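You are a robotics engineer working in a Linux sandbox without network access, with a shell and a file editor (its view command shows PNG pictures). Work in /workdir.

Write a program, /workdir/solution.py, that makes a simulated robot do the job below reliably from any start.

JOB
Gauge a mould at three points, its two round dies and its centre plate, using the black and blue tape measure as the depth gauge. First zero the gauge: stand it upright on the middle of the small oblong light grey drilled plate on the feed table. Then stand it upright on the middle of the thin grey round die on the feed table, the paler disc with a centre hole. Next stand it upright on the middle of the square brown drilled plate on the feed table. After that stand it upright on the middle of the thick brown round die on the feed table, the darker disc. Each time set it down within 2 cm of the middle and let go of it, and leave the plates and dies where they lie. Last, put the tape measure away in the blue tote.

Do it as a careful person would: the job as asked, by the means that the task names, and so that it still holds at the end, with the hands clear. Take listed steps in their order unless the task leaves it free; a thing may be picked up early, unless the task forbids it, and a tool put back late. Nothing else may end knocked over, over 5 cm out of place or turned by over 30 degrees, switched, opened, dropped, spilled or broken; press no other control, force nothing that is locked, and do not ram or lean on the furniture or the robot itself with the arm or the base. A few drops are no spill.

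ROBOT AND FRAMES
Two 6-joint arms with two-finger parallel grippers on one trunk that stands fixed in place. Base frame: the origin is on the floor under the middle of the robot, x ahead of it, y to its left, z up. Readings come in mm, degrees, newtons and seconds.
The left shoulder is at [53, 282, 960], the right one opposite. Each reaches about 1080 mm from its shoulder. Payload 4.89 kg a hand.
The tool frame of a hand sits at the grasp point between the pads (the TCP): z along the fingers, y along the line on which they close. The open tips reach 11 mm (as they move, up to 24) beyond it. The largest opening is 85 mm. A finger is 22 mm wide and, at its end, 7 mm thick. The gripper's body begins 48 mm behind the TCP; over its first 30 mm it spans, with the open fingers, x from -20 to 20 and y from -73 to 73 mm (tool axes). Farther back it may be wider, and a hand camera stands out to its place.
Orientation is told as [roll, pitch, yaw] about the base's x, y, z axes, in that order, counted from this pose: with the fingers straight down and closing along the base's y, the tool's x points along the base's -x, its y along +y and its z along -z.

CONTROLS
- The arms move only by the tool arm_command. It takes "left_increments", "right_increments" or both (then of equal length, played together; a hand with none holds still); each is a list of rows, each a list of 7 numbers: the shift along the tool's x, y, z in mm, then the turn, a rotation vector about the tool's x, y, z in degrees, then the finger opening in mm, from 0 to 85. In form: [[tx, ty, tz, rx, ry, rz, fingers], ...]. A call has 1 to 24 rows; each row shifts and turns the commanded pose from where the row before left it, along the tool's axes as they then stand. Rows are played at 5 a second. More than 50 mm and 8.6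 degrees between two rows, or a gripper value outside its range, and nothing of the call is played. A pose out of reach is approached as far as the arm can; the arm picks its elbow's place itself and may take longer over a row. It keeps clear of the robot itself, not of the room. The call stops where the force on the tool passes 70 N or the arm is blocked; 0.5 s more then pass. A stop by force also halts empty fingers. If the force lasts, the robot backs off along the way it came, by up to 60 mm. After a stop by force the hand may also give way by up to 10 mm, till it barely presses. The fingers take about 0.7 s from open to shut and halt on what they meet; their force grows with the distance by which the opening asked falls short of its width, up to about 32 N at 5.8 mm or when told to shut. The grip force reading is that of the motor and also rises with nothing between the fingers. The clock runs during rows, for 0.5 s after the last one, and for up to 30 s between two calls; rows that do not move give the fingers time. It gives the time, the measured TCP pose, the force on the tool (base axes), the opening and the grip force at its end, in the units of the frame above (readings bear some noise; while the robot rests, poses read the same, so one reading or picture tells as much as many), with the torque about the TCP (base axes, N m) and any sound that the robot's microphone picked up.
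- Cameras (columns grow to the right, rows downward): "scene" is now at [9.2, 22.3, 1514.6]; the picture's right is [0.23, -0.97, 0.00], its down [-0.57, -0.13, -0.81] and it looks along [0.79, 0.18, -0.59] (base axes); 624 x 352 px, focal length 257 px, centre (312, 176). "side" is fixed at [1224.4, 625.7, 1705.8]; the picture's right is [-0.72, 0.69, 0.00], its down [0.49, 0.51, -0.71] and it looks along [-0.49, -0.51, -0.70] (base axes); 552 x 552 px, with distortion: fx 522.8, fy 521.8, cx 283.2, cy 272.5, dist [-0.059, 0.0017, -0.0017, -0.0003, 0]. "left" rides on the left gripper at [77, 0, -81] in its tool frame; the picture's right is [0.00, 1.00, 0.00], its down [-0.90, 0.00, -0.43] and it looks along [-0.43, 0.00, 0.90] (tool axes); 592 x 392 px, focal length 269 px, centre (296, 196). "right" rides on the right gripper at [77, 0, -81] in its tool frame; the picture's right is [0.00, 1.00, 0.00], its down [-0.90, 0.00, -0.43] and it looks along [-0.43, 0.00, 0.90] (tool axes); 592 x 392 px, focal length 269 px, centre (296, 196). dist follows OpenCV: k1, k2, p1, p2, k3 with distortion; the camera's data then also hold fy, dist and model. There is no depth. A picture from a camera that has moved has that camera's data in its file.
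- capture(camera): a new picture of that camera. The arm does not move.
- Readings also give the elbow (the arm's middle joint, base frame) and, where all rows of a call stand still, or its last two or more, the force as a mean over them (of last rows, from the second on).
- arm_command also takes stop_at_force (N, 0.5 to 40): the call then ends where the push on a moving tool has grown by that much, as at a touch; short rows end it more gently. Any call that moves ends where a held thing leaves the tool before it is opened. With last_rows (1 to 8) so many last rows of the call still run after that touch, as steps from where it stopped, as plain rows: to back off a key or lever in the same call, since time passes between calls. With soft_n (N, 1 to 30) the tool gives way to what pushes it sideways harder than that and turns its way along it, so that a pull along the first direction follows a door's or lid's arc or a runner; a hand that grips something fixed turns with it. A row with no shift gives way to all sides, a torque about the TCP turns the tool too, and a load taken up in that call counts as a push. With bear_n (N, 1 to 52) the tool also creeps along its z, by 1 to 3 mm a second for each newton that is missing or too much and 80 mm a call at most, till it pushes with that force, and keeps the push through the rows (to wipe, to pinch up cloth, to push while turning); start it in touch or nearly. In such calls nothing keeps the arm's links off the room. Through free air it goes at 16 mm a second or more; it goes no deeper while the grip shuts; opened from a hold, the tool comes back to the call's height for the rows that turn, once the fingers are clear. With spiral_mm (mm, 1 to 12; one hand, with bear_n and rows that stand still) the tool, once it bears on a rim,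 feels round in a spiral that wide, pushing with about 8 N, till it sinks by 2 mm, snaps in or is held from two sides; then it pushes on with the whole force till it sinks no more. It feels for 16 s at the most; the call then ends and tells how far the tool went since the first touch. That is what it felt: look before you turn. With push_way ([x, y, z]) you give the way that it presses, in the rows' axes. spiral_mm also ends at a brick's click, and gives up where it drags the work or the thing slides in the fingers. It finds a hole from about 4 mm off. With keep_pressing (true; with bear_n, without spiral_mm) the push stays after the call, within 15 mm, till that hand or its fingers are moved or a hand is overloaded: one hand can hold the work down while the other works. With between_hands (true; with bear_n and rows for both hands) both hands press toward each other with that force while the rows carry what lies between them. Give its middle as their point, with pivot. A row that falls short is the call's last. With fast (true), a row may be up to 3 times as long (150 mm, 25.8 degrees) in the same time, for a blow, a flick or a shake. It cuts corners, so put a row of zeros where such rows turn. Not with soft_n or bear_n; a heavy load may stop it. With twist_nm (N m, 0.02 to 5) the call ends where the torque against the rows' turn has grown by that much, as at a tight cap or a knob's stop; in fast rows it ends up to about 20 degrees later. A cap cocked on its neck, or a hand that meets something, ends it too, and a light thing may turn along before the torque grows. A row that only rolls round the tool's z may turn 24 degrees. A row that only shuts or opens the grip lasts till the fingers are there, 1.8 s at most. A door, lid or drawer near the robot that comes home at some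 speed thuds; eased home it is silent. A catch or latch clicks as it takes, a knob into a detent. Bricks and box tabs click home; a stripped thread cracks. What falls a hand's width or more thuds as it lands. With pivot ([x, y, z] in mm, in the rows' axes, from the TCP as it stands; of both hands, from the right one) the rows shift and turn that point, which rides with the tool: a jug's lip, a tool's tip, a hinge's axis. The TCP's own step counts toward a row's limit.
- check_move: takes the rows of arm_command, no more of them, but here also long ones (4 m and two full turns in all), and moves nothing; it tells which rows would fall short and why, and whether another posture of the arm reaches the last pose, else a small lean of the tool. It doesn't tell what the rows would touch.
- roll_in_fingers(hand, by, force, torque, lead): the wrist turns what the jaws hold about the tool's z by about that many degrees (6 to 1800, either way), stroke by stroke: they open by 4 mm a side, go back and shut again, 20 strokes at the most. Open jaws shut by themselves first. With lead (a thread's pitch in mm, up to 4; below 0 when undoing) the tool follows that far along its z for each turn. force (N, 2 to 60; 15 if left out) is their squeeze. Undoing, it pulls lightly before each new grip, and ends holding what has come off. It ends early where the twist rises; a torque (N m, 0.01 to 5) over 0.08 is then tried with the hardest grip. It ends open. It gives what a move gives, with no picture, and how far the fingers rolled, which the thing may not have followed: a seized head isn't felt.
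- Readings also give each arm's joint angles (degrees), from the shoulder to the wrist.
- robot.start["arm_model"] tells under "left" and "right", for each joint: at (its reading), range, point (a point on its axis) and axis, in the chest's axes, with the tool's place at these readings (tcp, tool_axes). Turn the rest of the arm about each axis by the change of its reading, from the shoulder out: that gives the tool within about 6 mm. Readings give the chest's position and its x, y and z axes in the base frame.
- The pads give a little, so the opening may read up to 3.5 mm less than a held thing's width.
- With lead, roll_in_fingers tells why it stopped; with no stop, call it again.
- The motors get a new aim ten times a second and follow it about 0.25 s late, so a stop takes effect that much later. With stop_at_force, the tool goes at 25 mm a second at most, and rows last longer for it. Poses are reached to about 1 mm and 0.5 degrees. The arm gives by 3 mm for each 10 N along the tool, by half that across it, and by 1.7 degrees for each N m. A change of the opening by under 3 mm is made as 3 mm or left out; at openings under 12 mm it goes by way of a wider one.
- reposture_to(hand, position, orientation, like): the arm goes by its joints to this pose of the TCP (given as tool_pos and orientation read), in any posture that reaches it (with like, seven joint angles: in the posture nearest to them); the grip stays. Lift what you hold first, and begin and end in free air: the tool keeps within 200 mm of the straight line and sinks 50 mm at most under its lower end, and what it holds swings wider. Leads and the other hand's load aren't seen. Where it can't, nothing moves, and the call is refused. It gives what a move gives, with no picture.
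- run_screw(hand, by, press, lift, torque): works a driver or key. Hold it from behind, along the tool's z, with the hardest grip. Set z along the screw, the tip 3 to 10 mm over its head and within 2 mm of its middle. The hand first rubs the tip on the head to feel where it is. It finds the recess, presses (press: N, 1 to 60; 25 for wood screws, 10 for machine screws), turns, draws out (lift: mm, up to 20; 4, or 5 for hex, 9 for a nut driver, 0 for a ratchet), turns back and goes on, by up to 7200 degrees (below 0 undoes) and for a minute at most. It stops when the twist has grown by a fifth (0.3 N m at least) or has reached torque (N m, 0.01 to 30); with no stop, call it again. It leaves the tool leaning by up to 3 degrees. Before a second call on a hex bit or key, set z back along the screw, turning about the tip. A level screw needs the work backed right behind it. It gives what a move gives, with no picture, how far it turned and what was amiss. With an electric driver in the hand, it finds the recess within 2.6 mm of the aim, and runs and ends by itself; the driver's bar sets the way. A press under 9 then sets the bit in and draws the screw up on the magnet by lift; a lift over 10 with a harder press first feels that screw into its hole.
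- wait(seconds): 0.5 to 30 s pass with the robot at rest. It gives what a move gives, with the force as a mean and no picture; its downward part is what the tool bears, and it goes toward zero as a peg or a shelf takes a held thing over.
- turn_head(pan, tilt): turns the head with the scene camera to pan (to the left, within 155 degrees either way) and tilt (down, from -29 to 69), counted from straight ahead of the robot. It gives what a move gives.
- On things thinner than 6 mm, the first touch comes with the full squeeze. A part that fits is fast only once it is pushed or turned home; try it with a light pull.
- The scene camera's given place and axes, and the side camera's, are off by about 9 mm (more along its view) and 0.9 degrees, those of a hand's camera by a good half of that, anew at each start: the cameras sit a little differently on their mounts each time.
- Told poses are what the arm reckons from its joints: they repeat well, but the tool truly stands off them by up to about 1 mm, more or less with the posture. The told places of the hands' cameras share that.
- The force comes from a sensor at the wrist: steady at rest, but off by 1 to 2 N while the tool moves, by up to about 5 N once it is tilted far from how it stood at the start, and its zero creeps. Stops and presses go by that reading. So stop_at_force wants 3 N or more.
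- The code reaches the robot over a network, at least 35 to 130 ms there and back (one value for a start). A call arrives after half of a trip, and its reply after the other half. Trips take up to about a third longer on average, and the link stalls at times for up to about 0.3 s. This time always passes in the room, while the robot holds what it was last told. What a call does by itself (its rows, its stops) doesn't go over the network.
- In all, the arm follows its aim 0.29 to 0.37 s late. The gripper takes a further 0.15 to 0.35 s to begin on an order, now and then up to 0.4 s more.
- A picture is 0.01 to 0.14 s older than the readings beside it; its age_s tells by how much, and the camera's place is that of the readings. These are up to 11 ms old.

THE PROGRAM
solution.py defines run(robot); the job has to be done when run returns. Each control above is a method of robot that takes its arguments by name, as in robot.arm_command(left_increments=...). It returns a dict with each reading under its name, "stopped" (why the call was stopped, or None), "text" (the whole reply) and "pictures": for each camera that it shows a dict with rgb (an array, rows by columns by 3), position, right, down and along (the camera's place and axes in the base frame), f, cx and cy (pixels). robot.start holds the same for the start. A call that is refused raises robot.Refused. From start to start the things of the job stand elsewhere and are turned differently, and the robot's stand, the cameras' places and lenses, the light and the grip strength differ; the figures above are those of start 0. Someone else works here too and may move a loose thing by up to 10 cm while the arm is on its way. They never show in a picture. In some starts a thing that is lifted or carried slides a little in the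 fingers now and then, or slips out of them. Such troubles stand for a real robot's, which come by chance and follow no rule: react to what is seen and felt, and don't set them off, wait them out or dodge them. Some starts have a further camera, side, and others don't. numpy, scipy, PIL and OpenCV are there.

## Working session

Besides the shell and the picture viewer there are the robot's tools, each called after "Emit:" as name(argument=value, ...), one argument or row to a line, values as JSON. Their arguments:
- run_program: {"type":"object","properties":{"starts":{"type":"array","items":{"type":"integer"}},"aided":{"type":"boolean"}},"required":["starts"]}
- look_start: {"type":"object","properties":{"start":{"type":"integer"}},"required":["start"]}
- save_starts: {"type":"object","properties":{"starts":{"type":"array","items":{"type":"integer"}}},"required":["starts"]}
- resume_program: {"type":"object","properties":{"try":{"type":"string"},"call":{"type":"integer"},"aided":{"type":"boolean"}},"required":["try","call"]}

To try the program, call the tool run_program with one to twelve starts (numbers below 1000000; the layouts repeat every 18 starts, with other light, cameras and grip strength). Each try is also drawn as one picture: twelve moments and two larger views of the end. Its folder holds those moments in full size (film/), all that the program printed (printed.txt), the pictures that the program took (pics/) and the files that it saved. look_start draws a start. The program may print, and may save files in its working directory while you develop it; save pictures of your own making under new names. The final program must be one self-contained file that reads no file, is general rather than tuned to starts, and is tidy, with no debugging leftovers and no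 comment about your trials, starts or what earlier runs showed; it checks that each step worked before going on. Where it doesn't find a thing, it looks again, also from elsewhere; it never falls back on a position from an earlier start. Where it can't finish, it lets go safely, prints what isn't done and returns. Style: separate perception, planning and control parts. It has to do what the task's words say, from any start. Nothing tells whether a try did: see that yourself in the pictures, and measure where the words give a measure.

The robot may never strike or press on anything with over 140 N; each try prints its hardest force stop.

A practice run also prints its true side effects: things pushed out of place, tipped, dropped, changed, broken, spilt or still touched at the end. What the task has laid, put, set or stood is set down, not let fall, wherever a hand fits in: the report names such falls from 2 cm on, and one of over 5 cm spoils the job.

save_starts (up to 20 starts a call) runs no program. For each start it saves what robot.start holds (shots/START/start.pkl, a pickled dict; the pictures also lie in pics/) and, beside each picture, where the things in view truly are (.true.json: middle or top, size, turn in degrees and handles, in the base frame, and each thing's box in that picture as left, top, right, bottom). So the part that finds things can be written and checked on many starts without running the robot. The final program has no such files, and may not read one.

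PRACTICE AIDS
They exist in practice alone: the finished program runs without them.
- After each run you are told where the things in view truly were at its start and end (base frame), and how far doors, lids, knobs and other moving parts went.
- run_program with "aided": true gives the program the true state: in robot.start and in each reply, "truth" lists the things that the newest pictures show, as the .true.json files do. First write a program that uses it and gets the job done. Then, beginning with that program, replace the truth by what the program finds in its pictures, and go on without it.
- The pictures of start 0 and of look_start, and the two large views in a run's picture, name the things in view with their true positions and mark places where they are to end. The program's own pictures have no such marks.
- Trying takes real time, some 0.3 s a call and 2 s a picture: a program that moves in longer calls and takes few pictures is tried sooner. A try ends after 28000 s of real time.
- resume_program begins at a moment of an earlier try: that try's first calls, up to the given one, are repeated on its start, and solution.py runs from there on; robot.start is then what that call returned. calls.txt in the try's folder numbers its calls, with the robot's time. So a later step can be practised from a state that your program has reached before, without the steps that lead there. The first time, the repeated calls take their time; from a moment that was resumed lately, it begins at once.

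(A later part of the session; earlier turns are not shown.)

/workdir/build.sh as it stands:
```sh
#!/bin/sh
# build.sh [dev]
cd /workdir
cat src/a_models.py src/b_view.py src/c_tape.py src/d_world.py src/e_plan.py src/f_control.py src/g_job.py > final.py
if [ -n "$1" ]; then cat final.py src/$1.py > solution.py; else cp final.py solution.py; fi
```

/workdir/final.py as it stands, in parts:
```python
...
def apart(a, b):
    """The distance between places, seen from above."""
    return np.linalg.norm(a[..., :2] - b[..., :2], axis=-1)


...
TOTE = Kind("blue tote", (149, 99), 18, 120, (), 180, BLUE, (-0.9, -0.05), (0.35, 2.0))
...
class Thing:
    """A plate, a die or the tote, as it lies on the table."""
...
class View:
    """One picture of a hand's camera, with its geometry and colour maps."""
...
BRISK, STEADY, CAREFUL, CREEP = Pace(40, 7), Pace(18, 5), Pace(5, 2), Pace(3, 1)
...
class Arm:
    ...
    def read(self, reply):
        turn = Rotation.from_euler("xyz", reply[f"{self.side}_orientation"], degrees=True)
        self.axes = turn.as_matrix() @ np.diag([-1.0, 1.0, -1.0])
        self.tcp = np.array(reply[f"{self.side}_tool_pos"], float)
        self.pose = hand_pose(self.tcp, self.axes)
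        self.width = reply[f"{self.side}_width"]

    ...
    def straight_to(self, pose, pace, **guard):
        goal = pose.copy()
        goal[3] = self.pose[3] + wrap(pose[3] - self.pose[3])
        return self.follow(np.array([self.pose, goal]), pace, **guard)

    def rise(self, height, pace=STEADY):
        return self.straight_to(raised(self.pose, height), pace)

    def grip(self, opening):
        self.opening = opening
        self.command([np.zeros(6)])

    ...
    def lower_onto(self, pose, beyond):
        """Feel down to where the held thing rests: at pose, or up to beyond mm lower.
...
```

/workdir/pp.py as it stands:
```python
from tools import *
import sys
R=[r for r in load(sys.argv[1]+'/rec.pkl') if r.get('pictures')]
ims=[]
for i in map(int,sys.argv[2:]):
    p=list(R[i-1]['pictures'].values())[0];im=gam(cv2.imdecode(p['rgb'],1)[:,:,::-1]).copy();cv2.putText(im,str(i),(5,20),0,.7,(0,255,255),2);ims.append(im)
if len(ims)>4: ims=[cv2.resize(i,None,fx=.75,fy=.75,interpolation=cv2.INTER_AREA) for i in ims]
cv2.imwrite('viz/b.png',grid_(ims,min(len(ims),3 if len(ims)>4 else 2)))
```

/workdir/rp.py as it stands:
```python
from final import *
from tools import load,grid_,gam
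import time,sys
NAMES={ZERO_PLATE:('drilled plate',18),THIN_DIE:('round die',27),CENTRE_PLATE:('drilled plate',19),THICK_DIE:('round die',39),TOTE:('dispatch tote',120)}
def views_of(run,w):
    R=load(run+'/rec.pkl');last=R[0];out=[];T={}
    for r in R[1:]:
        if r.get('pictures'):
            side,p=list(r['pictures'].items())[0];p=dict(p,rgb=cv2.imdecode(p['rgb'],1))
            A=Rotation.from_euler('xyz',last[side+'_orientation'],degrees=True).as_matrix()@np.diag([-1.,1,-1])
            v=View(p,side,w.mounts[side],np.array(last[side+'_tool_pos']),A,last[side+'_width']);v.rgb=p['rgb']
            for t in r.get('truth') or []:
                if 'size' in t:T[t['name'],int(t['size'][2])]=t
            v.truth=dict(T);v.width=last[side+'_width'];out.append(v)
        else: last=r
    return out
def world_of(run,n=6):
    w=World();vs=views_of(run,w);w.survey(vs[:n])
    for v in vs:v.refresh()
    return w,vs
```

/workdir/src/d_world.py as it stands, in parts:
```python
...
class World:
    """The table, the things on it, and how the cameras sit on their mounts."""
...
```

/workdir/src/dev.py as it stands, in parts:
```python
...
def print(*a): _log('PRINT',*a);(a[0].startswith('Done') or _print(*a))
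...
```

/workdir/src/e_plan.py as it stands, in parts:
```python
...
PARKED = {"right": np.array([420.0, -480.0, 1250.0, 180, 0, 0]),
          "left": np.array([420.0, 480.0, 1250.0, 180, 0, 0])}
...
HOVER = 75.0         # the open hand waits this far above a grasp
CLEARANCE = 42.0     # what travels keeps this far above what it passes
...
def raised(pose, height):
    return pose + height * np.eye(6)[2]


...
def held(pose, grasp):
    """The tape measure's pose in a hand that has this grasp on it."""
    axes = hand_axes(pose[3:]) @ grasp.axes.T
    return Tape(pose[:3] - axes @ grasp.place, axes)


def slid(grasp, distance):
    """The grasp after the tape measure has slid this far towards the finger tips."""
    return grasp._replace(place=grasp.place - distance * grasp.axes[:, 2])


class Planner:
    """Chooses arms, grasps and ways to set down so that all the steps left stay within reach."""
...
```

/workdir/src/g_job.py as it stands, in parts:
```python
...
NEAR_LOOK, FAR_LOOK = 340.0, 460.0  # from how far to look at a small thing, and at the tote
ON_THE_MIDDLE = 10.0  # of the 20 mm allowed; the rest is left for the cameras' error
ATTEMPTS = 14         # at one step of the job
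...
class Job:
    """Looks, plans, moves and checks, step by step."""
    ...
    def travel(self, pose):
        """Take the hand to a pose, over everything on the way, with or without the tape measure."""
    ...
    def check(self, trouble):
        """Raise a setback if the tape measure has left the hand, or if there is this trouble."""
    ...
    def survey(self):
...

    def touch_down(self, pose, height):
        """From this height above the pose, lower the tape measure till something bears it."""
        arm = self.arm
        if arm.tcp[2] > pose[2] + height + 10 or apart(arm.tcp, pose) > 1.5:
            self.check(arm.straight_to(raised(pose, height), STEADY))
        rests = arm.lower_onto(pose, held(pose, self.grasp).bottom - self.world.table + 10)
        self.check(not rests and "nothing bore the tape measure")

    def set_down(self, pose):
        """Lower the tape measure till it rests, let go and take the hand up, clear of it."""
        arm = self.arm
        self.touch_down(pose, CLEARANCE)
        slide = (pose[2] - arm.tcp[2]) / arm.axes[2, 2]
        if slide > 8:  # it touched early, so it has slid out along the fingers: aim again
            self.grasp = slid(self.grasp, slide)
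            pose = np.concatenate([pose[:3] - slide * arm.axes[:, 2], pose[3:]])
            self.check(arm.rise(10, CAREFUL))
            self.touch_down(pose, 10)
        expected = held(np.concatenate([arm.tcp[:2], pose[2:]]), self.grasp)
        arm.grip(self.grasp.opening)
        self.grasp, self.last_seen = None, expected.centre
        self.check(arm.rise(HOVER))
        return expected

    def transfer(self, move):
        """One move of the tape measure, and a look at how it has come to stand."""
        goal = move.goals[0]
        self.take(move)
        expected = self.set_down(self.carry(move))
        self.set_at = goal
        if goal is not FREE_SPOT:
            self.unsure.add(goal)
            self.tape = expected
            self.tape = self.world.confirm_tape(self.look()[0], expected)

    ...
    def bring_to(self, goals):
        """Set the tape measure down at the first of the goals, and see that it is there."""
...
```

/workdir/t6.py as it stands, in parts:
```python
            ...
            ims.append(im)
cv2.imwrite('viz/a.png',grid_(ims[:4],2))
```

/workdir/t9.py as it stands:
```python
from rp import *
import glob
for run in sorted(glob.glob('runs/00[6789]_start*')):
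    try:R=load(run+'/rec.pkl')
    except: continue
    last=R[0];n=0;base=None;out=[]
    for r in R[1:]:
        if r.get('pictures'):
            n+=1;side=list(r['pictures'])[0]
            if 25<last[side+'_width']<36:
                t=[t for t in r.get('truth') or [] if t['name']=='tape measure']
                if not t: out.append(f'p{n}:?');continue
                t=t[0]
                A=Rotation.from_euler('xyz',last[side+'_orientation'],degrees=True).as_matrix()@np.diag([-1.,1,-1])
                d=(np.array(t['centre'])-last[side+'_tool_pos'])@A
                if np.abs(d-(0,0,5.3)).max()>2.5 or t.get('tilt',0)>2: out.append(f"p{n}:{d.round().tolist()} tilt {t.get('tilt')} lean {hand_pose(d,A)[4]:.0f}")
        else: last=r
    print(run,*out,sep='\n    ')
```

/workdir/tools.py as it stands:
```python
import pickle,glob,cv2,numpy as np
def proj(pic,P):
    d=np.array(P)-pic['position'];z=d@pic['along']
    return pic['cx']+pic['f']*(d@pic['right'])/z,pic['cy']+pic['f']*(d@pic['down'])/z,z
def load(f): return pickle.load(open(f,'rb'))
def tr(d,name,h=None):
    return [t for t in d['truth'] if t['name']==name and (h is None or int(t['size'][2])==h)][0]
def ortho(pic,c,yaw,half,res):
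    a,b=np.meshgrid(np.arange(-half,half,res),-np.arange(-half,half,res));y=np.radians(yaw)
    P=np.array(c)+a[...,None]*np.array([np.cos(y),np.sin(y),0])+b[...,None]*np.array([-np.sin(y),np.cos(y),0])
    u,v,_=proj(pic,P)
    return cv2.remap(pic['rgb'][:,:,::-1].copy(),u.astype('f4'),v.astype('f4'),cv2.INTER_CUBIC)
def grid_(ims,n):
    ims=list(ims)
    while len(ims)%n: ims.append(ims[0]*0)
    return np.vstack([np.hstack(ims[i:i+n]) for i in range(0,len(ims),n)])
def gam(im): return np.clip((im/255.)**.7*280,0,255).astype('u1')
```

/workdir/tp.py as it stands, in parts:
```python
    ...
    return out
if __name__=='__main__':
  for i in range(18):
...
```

```bash
cd /workdir && cat > lg.sh <<'E'
#!/bin/sh
for r in "$@"; do echo == $r; grep -v "look\|stop stopped\|confirm \[\|True\|survey" runs/$r/log.txt | sed 's/On the way to the//; s/the tape measure//' | cut -c1-165; done
E
chmod +x lg.sh; ./lg.sh 012_start22 | tail -22; ./lg.sh 012_start24 012_start35; grep -n "thin\|INJ" runs/012_start27/log.txt | cut -c1-150 | sed -n 8,40p
```

```text
 100.7 c42 p14   ending [903.8, -288.7, 844.6, -60.0, 20.0, 0.0]
 118.8 c52 p17 PRINT Done: thin grey die.
 118.8 c52 p17 move right 32.0 0 [903.7, -289.5, 844.6, -59.8, 20.0, 0.0] square brown plate
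 128.6 c57 p18   ending [838.1, -138.6, 836.6, -45.0, 20.0, 0.0]
 146.1 c67 p21 PRINT Done: square brown plate.
 146.1 c67 p21 move right 32.0 0 [837.0, -137.9, 836.6, -44.8, 20.0, 0.0] thick brown die
 157.2 c73 p22   ending [840.5, 35.5, 856.6, -15.0, 20.0, 0.0]
 175.0 c83 p25 PRINT Done: thick brown die.
 175.0 c83 p25 move right 32.0 0 [839.6, 37.5, 856.6, -14.9, 20.0, 0.0] blue tote
 184.8 c88 p26   ending [671.1, 305.4, 821.6, 15.0, 20.0, 0.0]
 189.5 c90 p26     follow right 18 to [784.6, 125.0, 963.8, -5.6, 20.3, 0.4] top 979.7 err [113.5, -180.4, -15.8] 0.0 stopped in row 10 
 189.5 c90 p26 PRINT  blue tote:  slipped out of the fingers.
 210.9 c101 p30   identify [814.4, 123.0, 812.5] [809.7, 127.1, 812.5] yaw -20 tilt 0 err [-0.3, 0.1, -0.5] true yaw -19.0 tilt 1 0.93
 210.9 c101 p30 move left 32.0 0 [810.6, 126.8, 817.8, 160.3, 10.0, 0.0] blue tote
 232.0 c107 p31   ending [628.5, 334.5, 821.8, 180.0, 10.0, 0.0]
 238.7 c109 p31 INJECT drop at row 9 of 14
 244.2 c111 p31 PRINT  blue tote:  slipped out of the fingers.
 260.6 c122 p35   identify [647.5, 283.3, 812.5] [646.6, 283.9, 816.5] yaw -10 tilt 0 err [3.6, -2.1, -0.5] true yaw -8.0 tilt 1 0.82
 260.6 c122 p35 move left 32.0 0 [648.4, 283.6, 821.6, 170.5, 20.0, 0.0] blue tote
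 280.0 c128 p36   ending [637.8, 281.0, 821.6, 180.0, 20.0, 0.0]
 287.9 c132 p37     follow left 18 to [635.2, 282.9, 863.5, -179.8, 19.7, -0.1] top 979.6 err [-0.1, 0.1, -0.1] 32.8 None
 300.9 c139 p39 PRINT Done: blue tote.
== 012_start24
  67.6 c23 p10   identify [629.7, 95.9, 811.5] [624.1, 100.4, 811.5] yaw -89 tilt 0 err [-0.9, 0.4, -1.5] true yaw -90.0 tilt 1 0.93
  67.6 c23 p10 move right 32.0 0 [624.1, 98.6, 816.6, 90.7, 20.0, 0.0] light grey plate
  89.0 c29 p11   ending [577.2, -131.3, 834.6, 105.0, 20.0, 0.0]
  94.8 c31 p11 INJECT drop at row 13 of 14
  99.3 c33 p11     follow right 18 to [592.9, -189.6, 876.8, 105.0, 19.7, 0.1] top 949.1 err [0.2, -0.3, 0.2] 0.0 None
  99.3 c33 p11 PRINT  light grey plate:  slipped out of the fingers.
 119.0 c44 p15   identify [427.1, -96.1, 811.5] None None
 141.4 c56 p21   identify [446.1, -41.1, 811.5] None None
 157.2 c64 p25   identify [426.8, 49.4, 811.5] None None
 171.6 c73 p29     follow right 40 to [283.3, 411.2, 1068.7, 36.9, 32.4, -0.1] top 1071.0 err [186.2, -140.4, 17.5] 85.1 the arm fell short
 175.4 c77 p30     follow right 40 to [279.6, 414.3, 1088.6, 37.4, 32.4, -0.0] top 1088.5 err [182.5, -137.3, 37.4] 85.1 the arm fell short
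 178.0 c80 p31   identify [329.9, 578.1, 811.5] None None
 179.5 c81 p31     follow right 40 to [280.8, 405.6, 1114.5, 35.6, 32.4, 0.1] top 1250.0 err [-139.2, 885.6, -135.5] 85.1 the arm fell short
 180.4 c82 p31     follow right 18 to [280.7, 405.7, 1114.2, 35.7, 32.3, 0.0] top 1134.5 err [-0.1, 0.1, -20.3] 85.1 the arm fell short
 181.6 c83 p31     follow right 5 to [280.7, 405.7, 1114.3, 35.6, 32.4, 0.0] top 1114.2 err [10.3, 38.6, 0.1] 85.1 the arm fell short
 201.6 c93 p35   identify [864.5, 240.8, 811.5] None None
 212.5 c99 p38   identify [667.3, 556.4, 811.5] None None
 212.5 c99 p38 PRINT Stopping:  can't be found. Not done: light grey plate, thin grey die, square brown plate, thick brown die, blue tote.
== 012_start35
  65.8 c25 p10   identify [491.5, -71.4, 812.4] [495.1, -68.5, 812.4] yaw -90 tilt 0 err [-0.9, -0.5, -0.6] true yaw -90.0 tilt 1 0.94
  65.8 c25 p10 move right 32.0 0 [495.1, -66.7, 817.5, -89.6, 20.0, -0.0] light grey plate
  79.4 c30 p11   ending [454.1, -236.6, 835.5, -105.0, 20.0, 0.0]
  95.0 c40 p14 PRINT Done: light grey plate.
  95.0 c40 p14 move right 32.0 0 [454.7, -237.3, 835.5, -105.4, 20.0, 0.0] thin grey die
 105.8 c46 p15   ending [739.2, -306.1, 844.5, -120.0, 20.0, 0.0]
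 107.9 c47 p15 INJECT drop at row 2 of 15
 116.2 c50 p15     follow right 18 to [769.3, -253.8, 885.3, -119.6, 20.2, -0.3] top 952.5 err [0.1, 0.4, -1.2] 0.0 None
 116.2 c50 p15 PRINT  thin grey die:  slipped out of the fingers.
 134.4 c61 p19   identify [554.8, -265.3, 812.4] [551.2, -269.3, 794.9] yaw -119 tilt 90 err [-0.8, 0.7, -1.1] true yaw -119.0 tilt 90 0.95
 134.4 c61 p19 move right 72.0 12 [557.5, -272.8, 799.0, 151.0, 60.0, 0.0] thin grey die
 151.4 c66 p20   ending [734.3, -305.1, 846.6, 165.0, -30.0, 0.0]
 153.6 c67 p20 INJECT drop at row 7 of 21
 159.4 c69 p20 PRINT  thin grey die:  slipped out of the fingers.
 175.9 c80 p24   identify [653.9, -305.5, 812.4] [650.5, -301.5, 794.9] yaw -119 tilt 90 err [-0.5, 0.5, -1.1] true yaw -119.0 tilt 90 0.96
 175.9 c80 p24 move right 72.0 12 [654.1, -303.6, 802.1, -29.2, -30.0, 0.0] thin grey die
 198.6 c86 p25 PRINT  thin grey die: stopped in row 15 (right hand): the force on the tool changed by as much as was asked; the commanded pose now lies on the row's 
 216.8 c97 p29   identify [650.7, -309.3, 812.4] [650.5, -302.1, 794.9] yaw -119 tilt 90 err [-0.5, -0.1, -1.1] true yaw -119.0 tilt 90 0.95
 216.8 c97 p29 move right 72.0 12 [655.2, -304.7, 801.2, 151.2, 40.0, 0.0] thin grey die
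 229.9 c101 p30 PRINT  thin grey die: stopped in row 13 (right hand): the force on the tool changed by as much as was asked; the commanded pose now lies on the row's
 247.0 c112 p34   identify [654.9, -301.3, 812.4] [650.7, -301.5, 794.9] yaw -119 tilt 90 err [-0.3, 0.5, -1.1] true yaw -119.0 tilt 90 0.95
 247.0 c112 p34 move right 72.0 12 [654.4, -303.5, 802.1, -28.6, -30.0, -0.0] thin grey die
 269.9 c118 p35 PRINT  thin grey die: stopped in row 14 (right hand): the force on the tool changed by as much as was asked; the commanded pose now lies on the row's
 288.3 c129 p39   identify [650.8, -309.7, 812.4] [650.5, -301.9, 794.9] yaw -119 tilt 90 err [-0.5, 0.1, -1.1] true yaw -119.0 tilt 90 0.95
 288.3 c129 p39 move right 72.0 12 [648.0, -300.6, 802.7, -28.6, 20.0, 0.0] spot
 310.5 c135 p40   ending [462.1, -40.0, 802.7, -0.0, 20.0, 0.0]
 317.9 c137 p40     follow right 18 to [461.7, -40.9, 843.4, 0.3, 19.9, 0.0] top 871.6 err [-0.4, -0.9, -1.3] 72.0 None
 341.0 c149 p44   identify [470.5, -42.8, 812.4] [464.4, -40.7, 794.9] yaw -92 tilt 90 err [-0.6, 0.3, -1.1] true yaw -91.0 tilt 90 0.96
 341.0 c149 p44 move right 72.0 12 [471.6, -41.0, 799.0, 177.7, 60.0, 0.0] thin grey die
 357.7 c154 p45   ending [735.6, -307.4, 846.6, 165.0, -30.0, 0.0]
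 363.6 c156 p45 INJECT drop at row 11 of 15
 368.2 c158 p45 PRINT  thin grey die:  slipped out of the fingers.
 386.0 c169 p49   identify [774.0, -74.8, 812.4] [771.1, -76.6, 814.1] yaw 63 tilt 101 err [-0.9, 0.4, 0.1] true yaw 57.0 tilt 103 0.91
 386.0 c169 p49 move right 32.0 0 [769.4, -79.8, 818.2, -118.8, -41.3, -0.4] thin grey die
 403.6 c174 p50   ending [738.0, -302.1, 842.1, -105.0, 60.0, 0.0]
 430.7 c189 p55 PRINT Done: thin grey die.
 430.7 c189 p55 move right 32.0 0 [735.4, -309.7, 844.5, 75.5, 20.0, 0.0] square brown plate
 446.6 c195 p56   ending [639.8, -141.4, 836.5, 90.0, 20.0, 0.0]
 462.9 c205 p59 PRINT Done: square brown plate.
 462.9 c205 p59 move right 32.0 0 [638.6, -140.7, 836.5, 90.0, 20.0, 0.0] thick brown die
 474.5 c211 p60   ending [684.2, 36.0, 856.5, 105.0, 20.0, 0.0]
 490.9 c221 p63 PRINT Done: thick brown die.
 490.9 c221 p63 move right 32.0 0 [683.5, 37.1, 856.5, 104.5, 20.0, 0.0] blue tote
 500.5 c226 p64   ending [418.0, 249.9, 821.5, 135.0, 20.0, 0.0]
 510.8 c230 p65     follow right 18 to [422.4, 251.6, 863.3, 134.8, 20.0, 0.1] top 980.5 err [0.0, 0.0, -0.2] 32.1 None
 523.5 c237 p67 PRINT Done: blue tote.
23: 118.0 c51 p15   look right {'thin': [-0.7, -0.2], 'square': [-0.3, -0.0], 'thick': [0.2, -0.8]}
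24: 120.5 c53 p16   look right {'light': [-0.3, 0.6], 'thin': [-0.7, -0.2], 'square': [-0.7, -0.4], 'thick': [-0.0, 0.2]}
25: 126.1 c55 p17   look right {'light': [-0.4, 1.2], 'thin': [-1.2, 1.0], 'square': [-1.0, 0.9]}
26: 128.9 c57 p18   look right {'light': [0.3, 1.2], 'thin': [0.9, 1.3], 'square': [0.7, 0.5]}
28: 128.9 c57 p18 move right 32.0 8 [702.7, -234.0, 830.2, 50.0, 20.0, 0.0] thin grey die
29: 135.4 c59 p19   look right {'light': [-0.1, 1.3], 'thin': [-1.4, 1.2], 'square': [-0.3, 0.6]}
32: 149.0 c65 p20   look right {'thin': [-0.5, 0.6], 'square': [-0.3, 0.6]}
33: 151.2 c67 p21   look right {'thin': [-0.5, 0.6], 'square': [1.2, 0.9]}
35: 160.6 c72 p22   look right {'thin': [0.2, 0.2], 'square': [0.9, 1.1]}
37: 160.6 c72 p22 is_at thin grey die True 2.6 true 2.2
38: 160.6 c72 p22 PRINT Done: thin grey die.
40: 163.0 c74 p23   look right {'thin': [0.1, -0.1], 'square': [0.9, 0.9]}
43: 176.0 c80 p24   look right {'thin': [-0.9, 2.0], 'square': [-0.2, 1.1]}
54: 200.9 c94 p27 INJECT drop at row 7 of 9
56: 213.5 c101 p28   look right {'light': [-0.9, 1.6], 'thin': [-1.5, 1.1], 'square': [-1.1, 0.8], 'thick': [-1.4, 0.8]}
57: 215.8 c103 p29   look right {'light': [-0.8, 1.1], 'thin': [-1.4, 0.5], 'square': [-1.0, 0.4], 'thick': [-1.3, 0.5]}
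62: 236.6 c110 p32   look right {'thin': [-4.8, 2.1], 'square': [-2.6, -0.1], 'thick': [-2.0, -0.9]}
83: 320.1 c147 p41   look left {'light': [-1.0, 1.2], 'thin': [-3.2, 1.1], 'square': [-1.5, 0.3], 'blue': [1.3, 0.5]}
```

```bash
cd /workdir && grep -A2 "c8[45] \|c99 \|c100 \|c11[67] " runs/012_start35/log.txt | grep "confirm\|stop st" | cut -c1-200; grep "c86 \|c101 \|c118 " runs/012_start35/log.txt | grep "stop st"| cut -c1-200; ./lg.sh 012_start20 012_start23 012_start29 | grep -v "Done\|ending"; python3 pp.py runs/012_start35 24 25 30 35
```

```text
 192.9 c84 p25   confirm [651.4, -301.4, 794.9] yaw -120 tilt 90 err [0.4, 0.6, -1.1] true yaw -119.0 tilt 90 0.98
 198.6 c86 p25   stop stopped in row 15 (right hand): the force on the tool changed by as much as [654.6, -303.9, 814.2] [1.2, 1.5, 0.6] 85.2
 224.6 c99 p30   confirm [651.0, -302.4, 794.9] yaw -119 tilt 90 err [-0.0, -0.4, -1.1] true yaw -119.0 tilt 90 0.99
 229.9 c101 p30   stop stopped in row 13 (right hand): the force on the tool changed by as much as [656.3, -304.6, 820.5] [1.0, 2.6, 1.4] 85.2
 264.4 c116 p35   confirm [651.2, -301.6, 794.9] yaw -120 tilt 90 err [0.2, 0.4, -1.1] true yaw -119.0 tilt 90 0.98
 269.9 c118 p35   stop stopped in row 14 (right hand): the force on the tool changed by as much as [655.0, -303.3, 813.9] [0.7, 1.5, -0.1] 85.2
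 198.6 c86 p25   stop stopped in row 15 (right hand): the force on the tool changed by as much as [654.6, -303.9, 814.2] [1.2, 1.5, 0.6] 85.2
 229.9 c101 p30   stop stopped in row 13 (right hand): the force on the tool changed by as much as [656.3, -304.6, 820.5] [1.0, 2.6, 1.4] 85.2
 269.9 c118 p35   stop stopped in row 14 (right hand): the force on the tool changed by as much as [655.0, -303.3, 813.9] [0.7, 1.5, -0.1] 85.2
== 012_start20
  58.6 c21 p9   identify [736.9, -99.0, 811.8] [732.1, -100.6, 811.8] yaw -89 tilt 0 err [-0.9, -0.6, -1.2] true yaw -90.0 tilt 1 0.91
  58.6 c21 p9 move right 32.0 0 [732.2, -102.4, 816.9, 90.7, 20.0, -0.0] light grey plate
  96.7 c37 p13 move right 32.0 0 [672.5, -257.6, 834.9, 74.7, 20.0, 0.0] thin grey die
 114.0 c45 p14     follow right 18 to [866.5, -325.0, 885.3, 74.8, 20.1, 0.0] top 885.9 err [-33.7, 11.1, -0.6] 0.0 stopped in row 15 
 114.0 c45 p14 PRINT  thin grey die:  slipped out of the fingers.
 133.2 c56 p18   identify [829.3, -296.5, 811.8] [826.6, -289.8, 811.8] yaw -114 tilt 0 err [-0.4, -0.8, -1.2] true yaw -115.0 tilt 1 0.93
 133.2 c56 p18 move right 32.0 0 [827.3, -288.1, 816.9, -114.4, 20.0, 0.0] thin grey die
 151.5 c62 p19 INJECT drop at row 13 of 14
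 156.0 c64 p19 PRINT  thin grey die:  slipped out of the fingers.
 173.3 c75 p23   identify [870.5, -203.5, 811.8] [872.1, -214.8, 836.8] yaw -55 tilt 10 err [-0.9, -0.8, -0.2] true yaw -55.0 tilt 10 0.94
 173.3 c75 p23 move right 32.0 0 [870.6, -212.5, 841.5, -54.9, 30.3, -0.3] thin grey die
 209.9 c94 p27   confirm None 0.21
 226.1 c103 p31   identify [911.2, -241.6, 811.8] [904.2, -255.5, 838.8] yaw -59 tilt 0 err [-0.8, -0.5, -1.2] true yaw -60.0 tilt 0 0.94
 226.1 c103 p31 is_at thin grey die False 22.4 true 23.3
 226.1 c103 p31 move right 32.0 0 [903.3, -253.9, 843.9, -59.2, 20.0, 0.0] thin grey die
 263.6 c119 p35 move right 32.0 0 [914.8, -272.8, 843.9, -60.2, 20.0, 0.0] square brown plate
 296.0 c137 p39 is_at square brown plate False 11.1 true 11.3
 296.0 c137 p39 move right 32.0 0 [830.4, -130.8, 835.8, -45.0, 20.0, 0.0] square brown plate
 323.6 c155 p43   confirm None 0.33
 338.0 c164 p47   identify [821.5, -124.5, 811.8] [828.6, -129.7, 830.8] yaw -44 tilt 0 err [-0.4, -0.7, -1.2] true yaw -45.0 tilt 1 0.95
 338.0 c164 p47 is_at square brown plate False 15.9 true 15.6
 338.0 c164 p47 move right 32.0 0 [827.3, -128.4, 835.9, -44.3, 20.0, -0.0] square brown plate
 375.5 c183 p51 is_at square brown plate False 10.2 true 10.6
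 375.5 c183 p51 move right 32.0 0 [830.6, -132.2, 835.8, -45.0, 20.0, 0.0] square brown plate
 404.2 c201 p55 move right 32.0 0 [831.4, -132.9, 835.8, -44.4, 20.0, 0.0] thick brown die
 416.1 c207 p56 INJECT drop at row 2 of 16
 420.9 c209 p56 PRINT  thick brown die:  slipped out of the fingers.
 448.2 c222 p60   identify [730.8, 260.7, 811.8] None None
 459.1 c230 p64   identify [831.4, -114.6, 811.8] [830.3, -114.6, 830.8] yaw -46 tilt 0 err [-0.7, -0.6, -1.2] true yaw -46.0 tilt 1 0.90
 459.1 c230 p64 move left 32.0 0 [829.0, -113.3, 835.9, -46.0, 20.0, -0.0] thick brown die
 502.8 c247 p68 move left 32.0 0 [775.7, 27.2, 855.9, -45.2, 20.0, 0.0] blue tote
 521.8 c256 p70     follow left 18 to [699.8, 268.8, 862.9, -29.9, 20.4, 0.2] top 979.2 err [-0.1, -0.0, 0.0] 32.1 None
== 012_start23
  58.4 c21 p9   identify [737.8, -61.3, 812.6] [733.0, -64.7, 812.6] yaw -90 tilt 0 err [-1.0, -0.7, -0.4] true yaw -90.0 tilt 1 0.92
  58.4 c21 p9 move right 32.0 0 [733.0, -66.6, 817.7, 90.5, 20.0, 0.0] light grey plate
  90.2 c33 p12     follow right 18 to [599.9, -215.2, 883.2, 165.2, 20.2, -0.3] top 951.3 err [1.4, 0.0, 5.5] 32.0 None
 101.6 c41 p13 is_at light grey plate False 10.5 true 10.4
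 101.6 c41 p13 move right 32.0 0 [608.6, -218.6, 835.7, 164.8, 20.0, 0.0] light grey plate
 126.5 c56 p17 move right 32.0 0 [598.2, -214.8, 835.9, -179.7, 10.0, 0.0] thin grey die
 140.4 c63 p18 INJECT drop at row 11 of 22
 146.4 c65 p18 PRINT  thin grey die:  slipped out of the fingers.
 164.7 c76 p22   identify [747.6, -283.6, 812.6] [734.9, -282.6, 812.6] yaw 0 tilt 0 err [-0.1, -0.6, -0.4] true yaw 0.0 tilt 1 0.94
 164.7 c76 p22 move right 32.0 0 [735.9, -282.6, 817.9, -179.5, 10.0, 0.0] thin grey die
 200.2 c92 p26 move right 32.0 0 [853.4, -310.5, 844.7, -29.8, 20.0, -0.0] square brown plate
 234.2 c108 p30 move right 32.0 0 [838.8, -140.4, 836.7, -15.2, 20.0, 0.0] thick brown die
 261.8 c123 p34 move right 32.0 0 [844.0, 17.7, 856.7, -15.3, 20.0, -0.0] blue tote
 292.2 c134 p36     follow right 18 to [724.8, 229.4, 864.2, 74.9, 19.8, 0.4] top 979.5 err [-0.6, 0.5, 0.5] 32.0 None
== 012_start29
  57.7 c21 p9   identify [712.7, -123.8, 811.2] [708.2, -124.4, 811.2] yaw -90 tilt 0 err [-0.8, -0.4, -1.8] true yaw -90.0 tilt 1 0.91
  57.7 c21 p9 move right 32.0 0 [708.2, -123.4, 816.5, -90.3, 10.0, 0.0] light grey plate
  78.0 c29 p11 INJECT drop at row 2 of 10
  81.7 c31 p11 PRINT  light grey plate:  slipped out of the fingers.
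  99.8 c42 p15   identify [651.1, -230.3, 811.2] [637.1, -223.6, 829.2] yaw -168 tilt 0 err [-0.9, 0.4, -1.8] true yaw -168.0 tilt 1 0.93
  99.8 c42 p15 move right 32.0 0 [638.9, -223.2, 834.3, -168.2, 20.0, 0.0] light grey plate
 130.1 c57 p19 move right 32.0 0 [593.2, -243.8, 834.3, -164.8, 20.0, 0.0] thin grey die
 146.4 c65 p20     follow right 18 to [823.0, -265.6, 885.7, -138.5, 20.0, 0.2] top 885.3 err [-30.5, 1.7, 0.4] 0.0 stopped in row 16 
 146.4 c65 p20 PRINT  thin grey die:  slipped out of the fingers.
 164.0 c76 p24   identify [773.4, -245.6, 811.2] [769.0, -245.7, 808.4] yaw -155 tilt 61 err [-0.0, 1.3, -1.6] true yaw -156.0 tilt 61 0.92
 164.0 c76 p24 move right 72.0 12 [771.7, -251.6, 813.6, 114.5, 51.3, 0.5] thin grey die
 197.4 c91 p28 move right 32.0 0 [814.3, -313.5, 843.3, 44.9, 20.0, -0.0] square brown plate
 211.3 c97 p29 INJECT drop at row 5 of 9
 214.6 c99 p29 PRINT  square brown plate:  slipped out of the fingers.
 232.9 c110 p33   identify [813.3, -237.1, 811.2] [806.3, -229.4, 821.8] yaw -88 tilt 71 err [-0.7, 0.6, -1.2] true yaw -91.0 tilt 72 0.91
 232.9 c110 p33 move right 32.0 0 [806.4, -225.2, 825.2, -89.3, 51.1, -1.5] square brown plate
 250.2 c116 p34 INJECT drop at row 8 of 17
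 255.1 c118 p34 PRINT  square brown plate:  slipped out of the fingers.
 272.8 c129 p38   identify [793.7, -165.6, 811.2] [793.2, -174.4, 830.2] yaw -153 tilt 0 err [-0.8, 0.6, -1.8] true yaw -153.0 tilt 1 0.95
 272.8 c129 p38 move right 32.0 0 [791.6, -175.2, 835.3, 26.6, 20.0, -0.0] square brown plate
 301.5 c144 p42 move right 32.0 0 [821.4, -142.9, 835.3, 44.9, 20.0, -0.0] thick brown die
 330.1 c163 p46   confirm None 0.01
 347.9 c172 p50   identify [794.9, -63.4, 811.2] [795.7, -63.2, 808.5] yaw 151 tilt 74 err [-0.3, 0.8, -1.5] true yaw 150.0 tilt 74 0.93
 347.9 c172 p50 is_at thick brown die False 97.1 true 97.8
 347.9 c172 p50 move left 72.0 12 [793.5, -64.3, 816.5, -116.5, -13.9, 9.7] thick brown die
 399.2 c193 p56 move left 32.0 0 [845.4, 20.6, 855.3, 1.1, 20.0, 0.0] blue tote
 426.2 c203 p58     follow left 18 to [660.4, 298.9, 862.6, 30.2, 20.1, -0.3] top 976.4 err [-0.5, -0.2, 0.3] 32.0 None
```

View /workdir/viz/b.png

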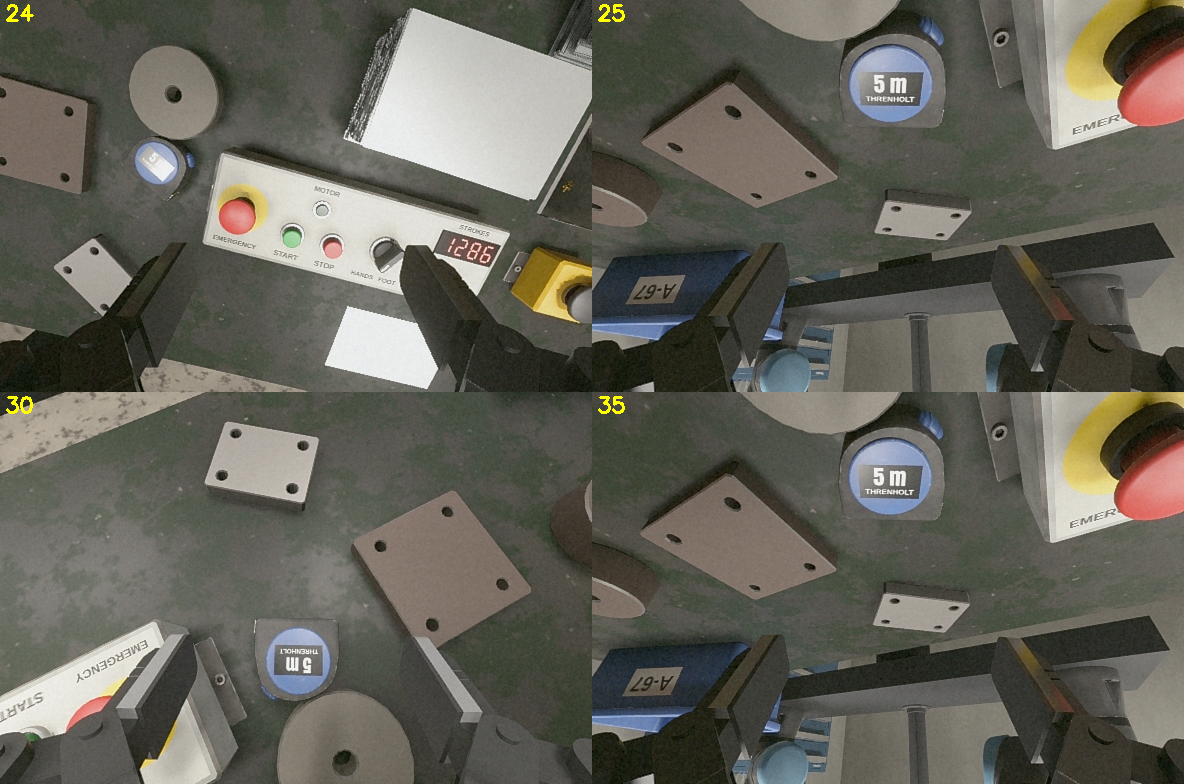

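```bash
cd /workdir && awk '$1>263 && $1<405' runs/012_start20/log.txt | grep -v "look" | cut -c1-175 | sed 's/stopped in row.*much as//' ; python3 - <<'E'
import re
s=open('/workdir/t9.py').read().replace("runs/00[6789]_start*","runs/012_start*");exec(s)
E
```

```text
 263.6 c119 p35   confirm [915.7, -274.4, 838.8] yaw -60 tilt 0 err [-0.3, -0.4, -1.2] true yaw -60.0 tilt 1 0.98
 263.6 c119 p35 is_at thin grey die True 0.5 true 1.4
 263.6 c119 p35 PRINT Done: thin grey die.
 263.6 c119 p35 move right 32.0 0 [914.8, -272.8, 843.9, -60.2, 20.0, 0.0] square brown plate
 266.2 c121 p36   confirm [916.0, -274.7, 838.8] yaw -61 tilt 0 err [-0.0, -0.7, -1.2] true yaw -60.0 tilt 1 0.98
 274.3 c124 p36   ending [838.4, -139.4, 835.9, -45.0, 20.0, 0.0]
 284.8 c130 p38   stop   [838.1, -139.5, 876.0] [1.0, -0.2, 0.0] 32.1
 286.2 c131 p38   stop   [838.1, -139.2, 876.0] [-0.1, 0.6, 0.5] 32.1
 291.4 c134 p38   stop   [827.5, -127.6, 876.3] [0.9, -0.3, -2.0] 32.1
 296.0 c137 p39   confirm [831.7, -132.1, 830.7] yaw -45 tilt 0 err [-0.3, -0.1, -1.3] true yaw -45.0 tilt 1 0.97
 296.0 c137 p39 is_at square brown plate False 11.1 true 11.3
 296.0 c137 p39 move right 32.0 0 [830.4, -130.8, 835.8, -45.0, 20.0, 0.0] square brown plate
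 298.5 c139 p40   confirm [831.7, -132.4, 830.7] yaw -45 tilt 0 err [-0.3, -0.4, -1.3] true yaw -45.0 tilt 1 0.97
 305.7 c142 p40   ending [838.2, -138.9, 835.9, -45.0, 20.0, 0.0]
 313.4 c148 p42   stop   [837.7, -138.0, 878.7] [0.9, -0.3, 0.8] 32.1
 314.7 c149 p42   stop   [837.6, -137.9, 878.7] [0.6, -0.2, 0.9] 32.1
 319.9 c152 p42   stop   [826.4, -127.0, 878.6] [0.6, -0.5, -1.2] 32.1
 323.6 c155 p43   confirm None 0.33
 338.0 c164 p47   identify [821.5, -124.5, 811.8] [828.6, -129.7, 830.8] yaw -44 tilt 0 err [-0.4, -0.7, -1.2] true yaw -45.0 tilt 1 0.95
 338.0 c164 p47 is_at square brown plate False 15.9 true 15.6
 338.0 c164 p47 move right 32.0 0 [827.3, -128.4, 835.9, -44.3, 20.0, -0.0] square brown plate
 350.4 c167 p48   confirm [828.3, -129.0, 830.8] yaw -45 tilt 0 err [-0.7, -0.0, -1.2] true yaw -45.0 tilt 1 0.98
 357.4 c170 p48   ending [838.4, -138.7, 835.9, -45.0, 20.0, 0.0]
 365.2 c176 p50   stop   [838.3, -139.1, 878.9] [0.6, 0.6, -2.3] 32.1
 366.6 c177 p50   stop   [838.5, -139.1, 878.9] [0.6, 0.1, -1.7] 32.1
 371.8 c180 p50   stop   [826.8, -127.8, 878.8] [0.8, 0.0, -1.4] 32.1
 375.5 c183 p51   confirm [831.9, -133.5, 830.7] yaw -45 tilt 0 err [-0.1, -0.5, -1.3] true yaw -45.0 tilt 1 0.97
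 375.5 c183 p51 is_at square brown plate False 10.2 true 10.6
 375.5 c183 p51 move right 32.0 0 [830.6, -132.2, 835.8, -45.0, 20.0, 0.0] square brown plate
 378.2 c185 p52   confirm [831.8, -133.3, 830.7] yaw -45 tilt 0 err [-0.2, -0.3, -1.3] true yaw -45.0 tilt 1 0.97
 385.3 c188 p52   ending [838.0, -138.8, 835.9, -45.0, 20.0, 0.0]
 394.0 c194 p54   stop   [837.6, -138.5, 863.4] [0.9, -0.1, -1.6] 32.1
 395.4 c195 p54   stop   [837.9, -138.7, 863.4] [0.7, -0.3, -1.6] 32.1
 400.5 c198 p54   stop   [830.7, -131.5, 863.3] [0.7, 0.2, -1.5] 32.1
 404.2 c201 p55   confirm [832.7, -134.2, 830.7] yaw -44 tilt 0 err [-0.3, -0.2, -1.3] true yaw -45.0 tilt 1 0.97
 404.2 c201 p55 is_at square brown plate True 9.2 true 9.2
 404.2 c201 p55 PRINT Done: square brown plate.
 404.2 c201 p55 move right 32.0 0 [831.4, -132.9, 835.8, -44.4, 20.0, 0.0] thick brown die
runs/012_start20
    p25:[-20.0, -0.0, 40.0] tilt 1 lean 20
    p26:[-20.0, 0.0, 40.0] tilt 1 lean 20
    p37:[-8.0, -0.0, 44.0] tilt 0 lean 20
    p38:[-9.0, -1.0, 43.0] tilt 0 lean 20
    p41:[-13.0, -0.0, 45.0] tilt 0 lean 20
    p42:[-13.0, 0.0, 45.0] tilt 0 lean 20
    p50:[-9.0, 0.0, 47.0] tilt 0 lean 20
runs/012_start22
runs/012_start23
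    p11:[-10.0, 0.0, 48.0] tilt 1 lean 20
    p12:[-10.0, 0.0, 48.0] tilt 0 lean 20
runs/012_start24
runs/012_start25
runs/012_start27
    p20:[-2.0, 1.0, 17.0] tilt 0 lean 20
    p21:[-1.0, 0.0, 17.0] tilt 0 lean 20
runs/012_start29
    p44:[-25.0, 1.0, 36.0] tilt 12 lean 20
    p45:[-32.0, 0.0, 22.0] tilt 43 lean 20
runs/012_start35
```

```bash
cd /workdir && cat > t14.py <<'E'
from rp import *
import glob,pickle,os
data=[]
for run in sorted(glob.glob('runs/00[6789]_start*')+glob.glob('runs/01[02]_start*')):
    w,vs=world_of(run)
    R=load(run+'/rec.pkl');last=R[0];n=0
    for r in R[1:]:
        if r.get('pictures'):
            v=vs[n];n+=1;side=v.side
            t=[t for t in r.get('truth') or [] if t['name']=='tape measure']
            if 25<last[side+'_width']<80 and last[side+'_grasp_force']>8 and t:
                A=Rotation.from_euler('xyz',last[side+'_orientation'],degrees=True).as_matrix()@np.diag([-1.,1,-1])
                T=v.truth[NAMES[TOTE]]
                data.append(dict(run=run,n=n,pic=dict(r['pictures'][side]),side=side,mount=w.mounts[side].copy(),tcp=np.array(last[side+'_tool_pos']),A=A,width=last[side+'_width'],t=t[0],tote=w.things.get(TOTE) or Thing(TOTE,np.array(T['centre'][:2]),T['yaw']),table=w.table))
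        else: last=r
for d in data: d['tote']=(d['tote'].centre,d['tote'].yaw)
pickle.dump(data,open('inhand.pkl','wb'));print(len(data))
E
python3 t14.py
```

```text
Still running in the background as job /tmp/bash_jobs.1000/41dac6667201 (pid 3784).
```

```bash
cd /workdir && cat /tmp/bash_jobs.1000/41dac6667201/stdout; cat > t15.py <<'E'
from rp import *
D=load('inhand.pkl')
def mk(d):
    p=dict(d['pic'],rgb=cv2.imdecode(d['pic']['rgb'],1));v=View(p,d['side'],d['mount'],d['tcp'],d['A'],d['width']);v.rgb=p['rgb']
    w=World();w.table=d['table'];w.things[TOTE]=Thing(TOTE,*d['tote']);return v,w
if __name__=='__main__':
    ims=[]
    sel=[d for d in D if d['width']<40 and ((np.array(d['t']['centre'])-d['tcp'])@d['A'])[2]>15][::2][:8]+D[3:200:50]
    for d in sel:
        v,w=mk(d);im=gam(v.rgb[:,:,::-1]).copy();im[v.hand>0]//=2;im[v.blue>.5]=(255,0,255)
        im=im[110:,170:430].copy();cv2.putText(im,str(((np.array(d['t']['centre'])-d['tcp'])@d['A']).round().astype(int).tolist()),(5,15),0,.5,(0,255,255),1);ims.append(im)
    cv2.imwrite('viz/a.png',grid_(ims,4))
E
python3 t15.py
```

```text
320
```

View /workdir/viz/a.png

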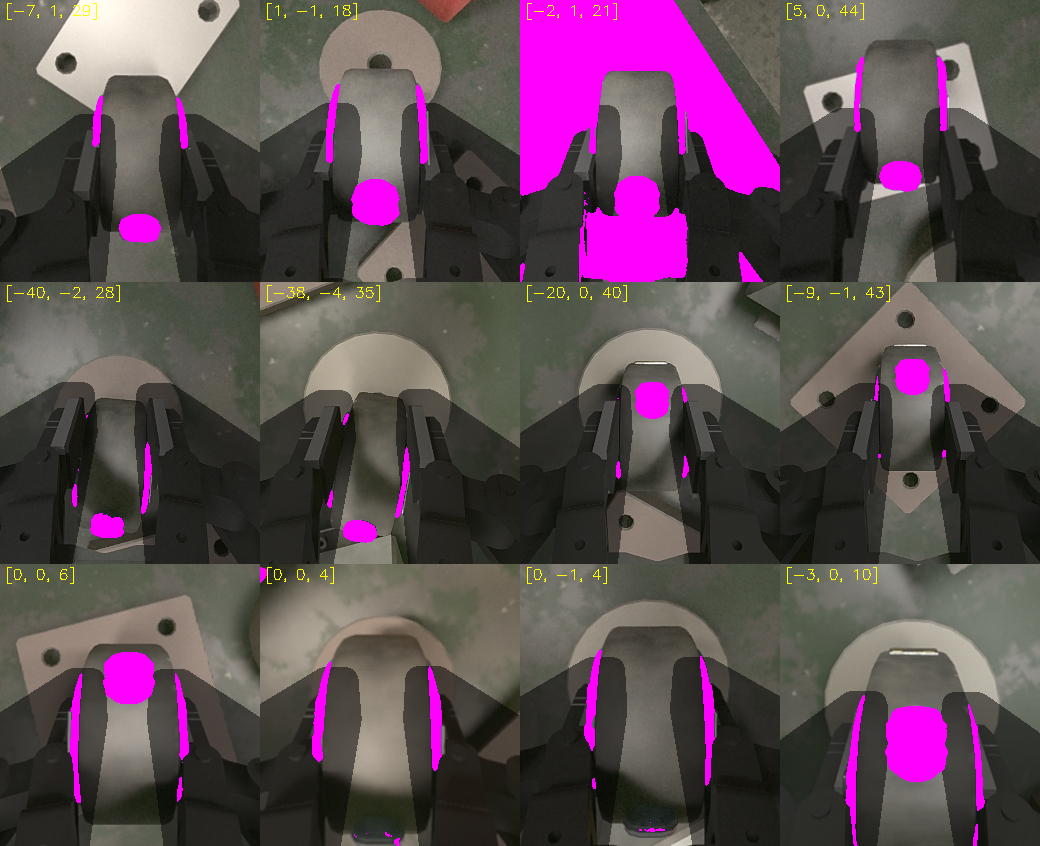

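```bash
cd /workdir && python3 - <<'E'
def sub(f,a,b):
    s=open(f).read(); assert s.count(a)==1,(f,a,s.count(a)); open(f,'w').write(s.replace(a,b))
J='src/g_job.py';P='src/e_plan.py'
s=open(J).read()
a=s.index('    def touch_down(');b=s.index('    def transfer(')
s=s[:a]+'''    def set_down(self, pose):
        """Lower the tape measure till it rests, let go and take the hand up, clear of it."""
        arm, grasp = self.arm, self.grasp
        if arm.tcp[2] > pose[2] + CLEARANCE + 10 or apart(arm.tcp, pose) > 1.5:
            self.check(arm.straight_to(raised(pose, CLEARANCE), STEADY))
        rests = arm.lower_onto(pose, held(pose, grasp).bottom - self.world.table + 10)
        self.check(not rests and "nothing bore the tape measure")
        expected = held(np.concatenate([arm.tcp[:2], pose[2:]]), grasp)
        arm.grip(grasp.opening)
        self.grasp, self.last_seen = None, expected.centre
        self.check(arm.rise(HOVER))
        return expected

'''+s[b:]
open(J,'w').write(s)
sub(P,'''def slid(grasp, distance):
    """The grasp after the tape measure has slid this far towards the finger tips."""
    return grasp._replace(place=grasp.place - distance * grasp.axes[:, 2])


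''','')
sub(J,'ON_THE_MIDDLE = 10.0 ','ON_THE_MIDDLE = 13.0 ')
E
cat src/dev.py > src/res.py; cat >> src/res.py <<'E'
_run2=_run
def _run(robot):
    job=Job(robot);job.survey();job.bring_to([TOTE]);print('Done');job.travel(PARKED[job.arm.side])
E
./build.sh res; sed -n 88,104p runs/012_start22/calls.txt | cut -c1-120
```

```text
88 184.8 s arm_command
89 187.0 s arm_command
90 189.5 s arm_command
91 191.1 s arm_command
92 193.1 s arm_command
93 194.8 s arm_command
94 199.3 s arm_command
95 199.4 s capture
96 201.4 s arm_command
97 201.5 s capture
98 207.3 s arm_command
99 207.4 s capture
100 210.9 s arm_command
101 211.0 s capture
102 219.9 s arm_command
103 224.7 s arm_command
104 224.8 s capture
```

Emit:
resume_program(
  try="runs/012_start22",
  call=101,
  aided=true,
)

```text
start 22: the program ran to its end; ended at 323 s after 41 calls; force stops 0; side effects: none; picture: runs/013_start22/film.png
truly, at the start (base frame, mm): tape measure middle [710.0, -121.0, 813.0], turned -90.0 degrees; drilled plate middle [632.0, -264.0, 789.0], turned 131.0 degrees; round die middle [906.0, -291.0, 794.0], turned 29.0 degrees; drilled plate middle [840.0, -140.0, 789.0], turned -90.0 degrees; round die middle [843.0, 36.0, 800.0], turned -74.0 degrees; dispatch tote middle [652.0, 297.0, 840.0], turned -58.0 degrees
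truly, at the end (base frame, mm): tape measure middle [628.0, 334.0, 817.0], turned 0.0 degrees; drilled plate middle [632.0, -264.0, 789.0], turned 131.0 degrees; round die middle [906.0, -291.0, 794.0], turned 29.0 degrees; drilled plate middle [840.0, -140.0, 789.0], turned -90.0 degrees; round die middle [843.0, 36.0, 800.0], turned -74.0 degrees; dispatch tote middle [652.0, 297.0, 840.0], turned -58.0 degrees
truly, parts that move: bench scale tare button slides from 0 (shut) to 2 (open) mm: -0 at the start, -0 to -0 on the way, -0 at the end; emergency stop knob slides from 0 (shut) to 8 (open) mm: 0 at the start, 0 to 0 on the way, 0 at the end; start button slides from 0 (shut) to 5 (open) mm: -0 at the start, -0 to -0 on the way, -0 at the end; stop button slides from 0 (shut) to 5 (open) mm: -0 at the start, -0 to -0 on the way, -0 at the end; mode selector turns from 0 (shut) to 60 (open) degrees: 0 at the start, 0 to 0 on the way, 0 at the end
end 323.0 s 13 pictures; steps done 1
```

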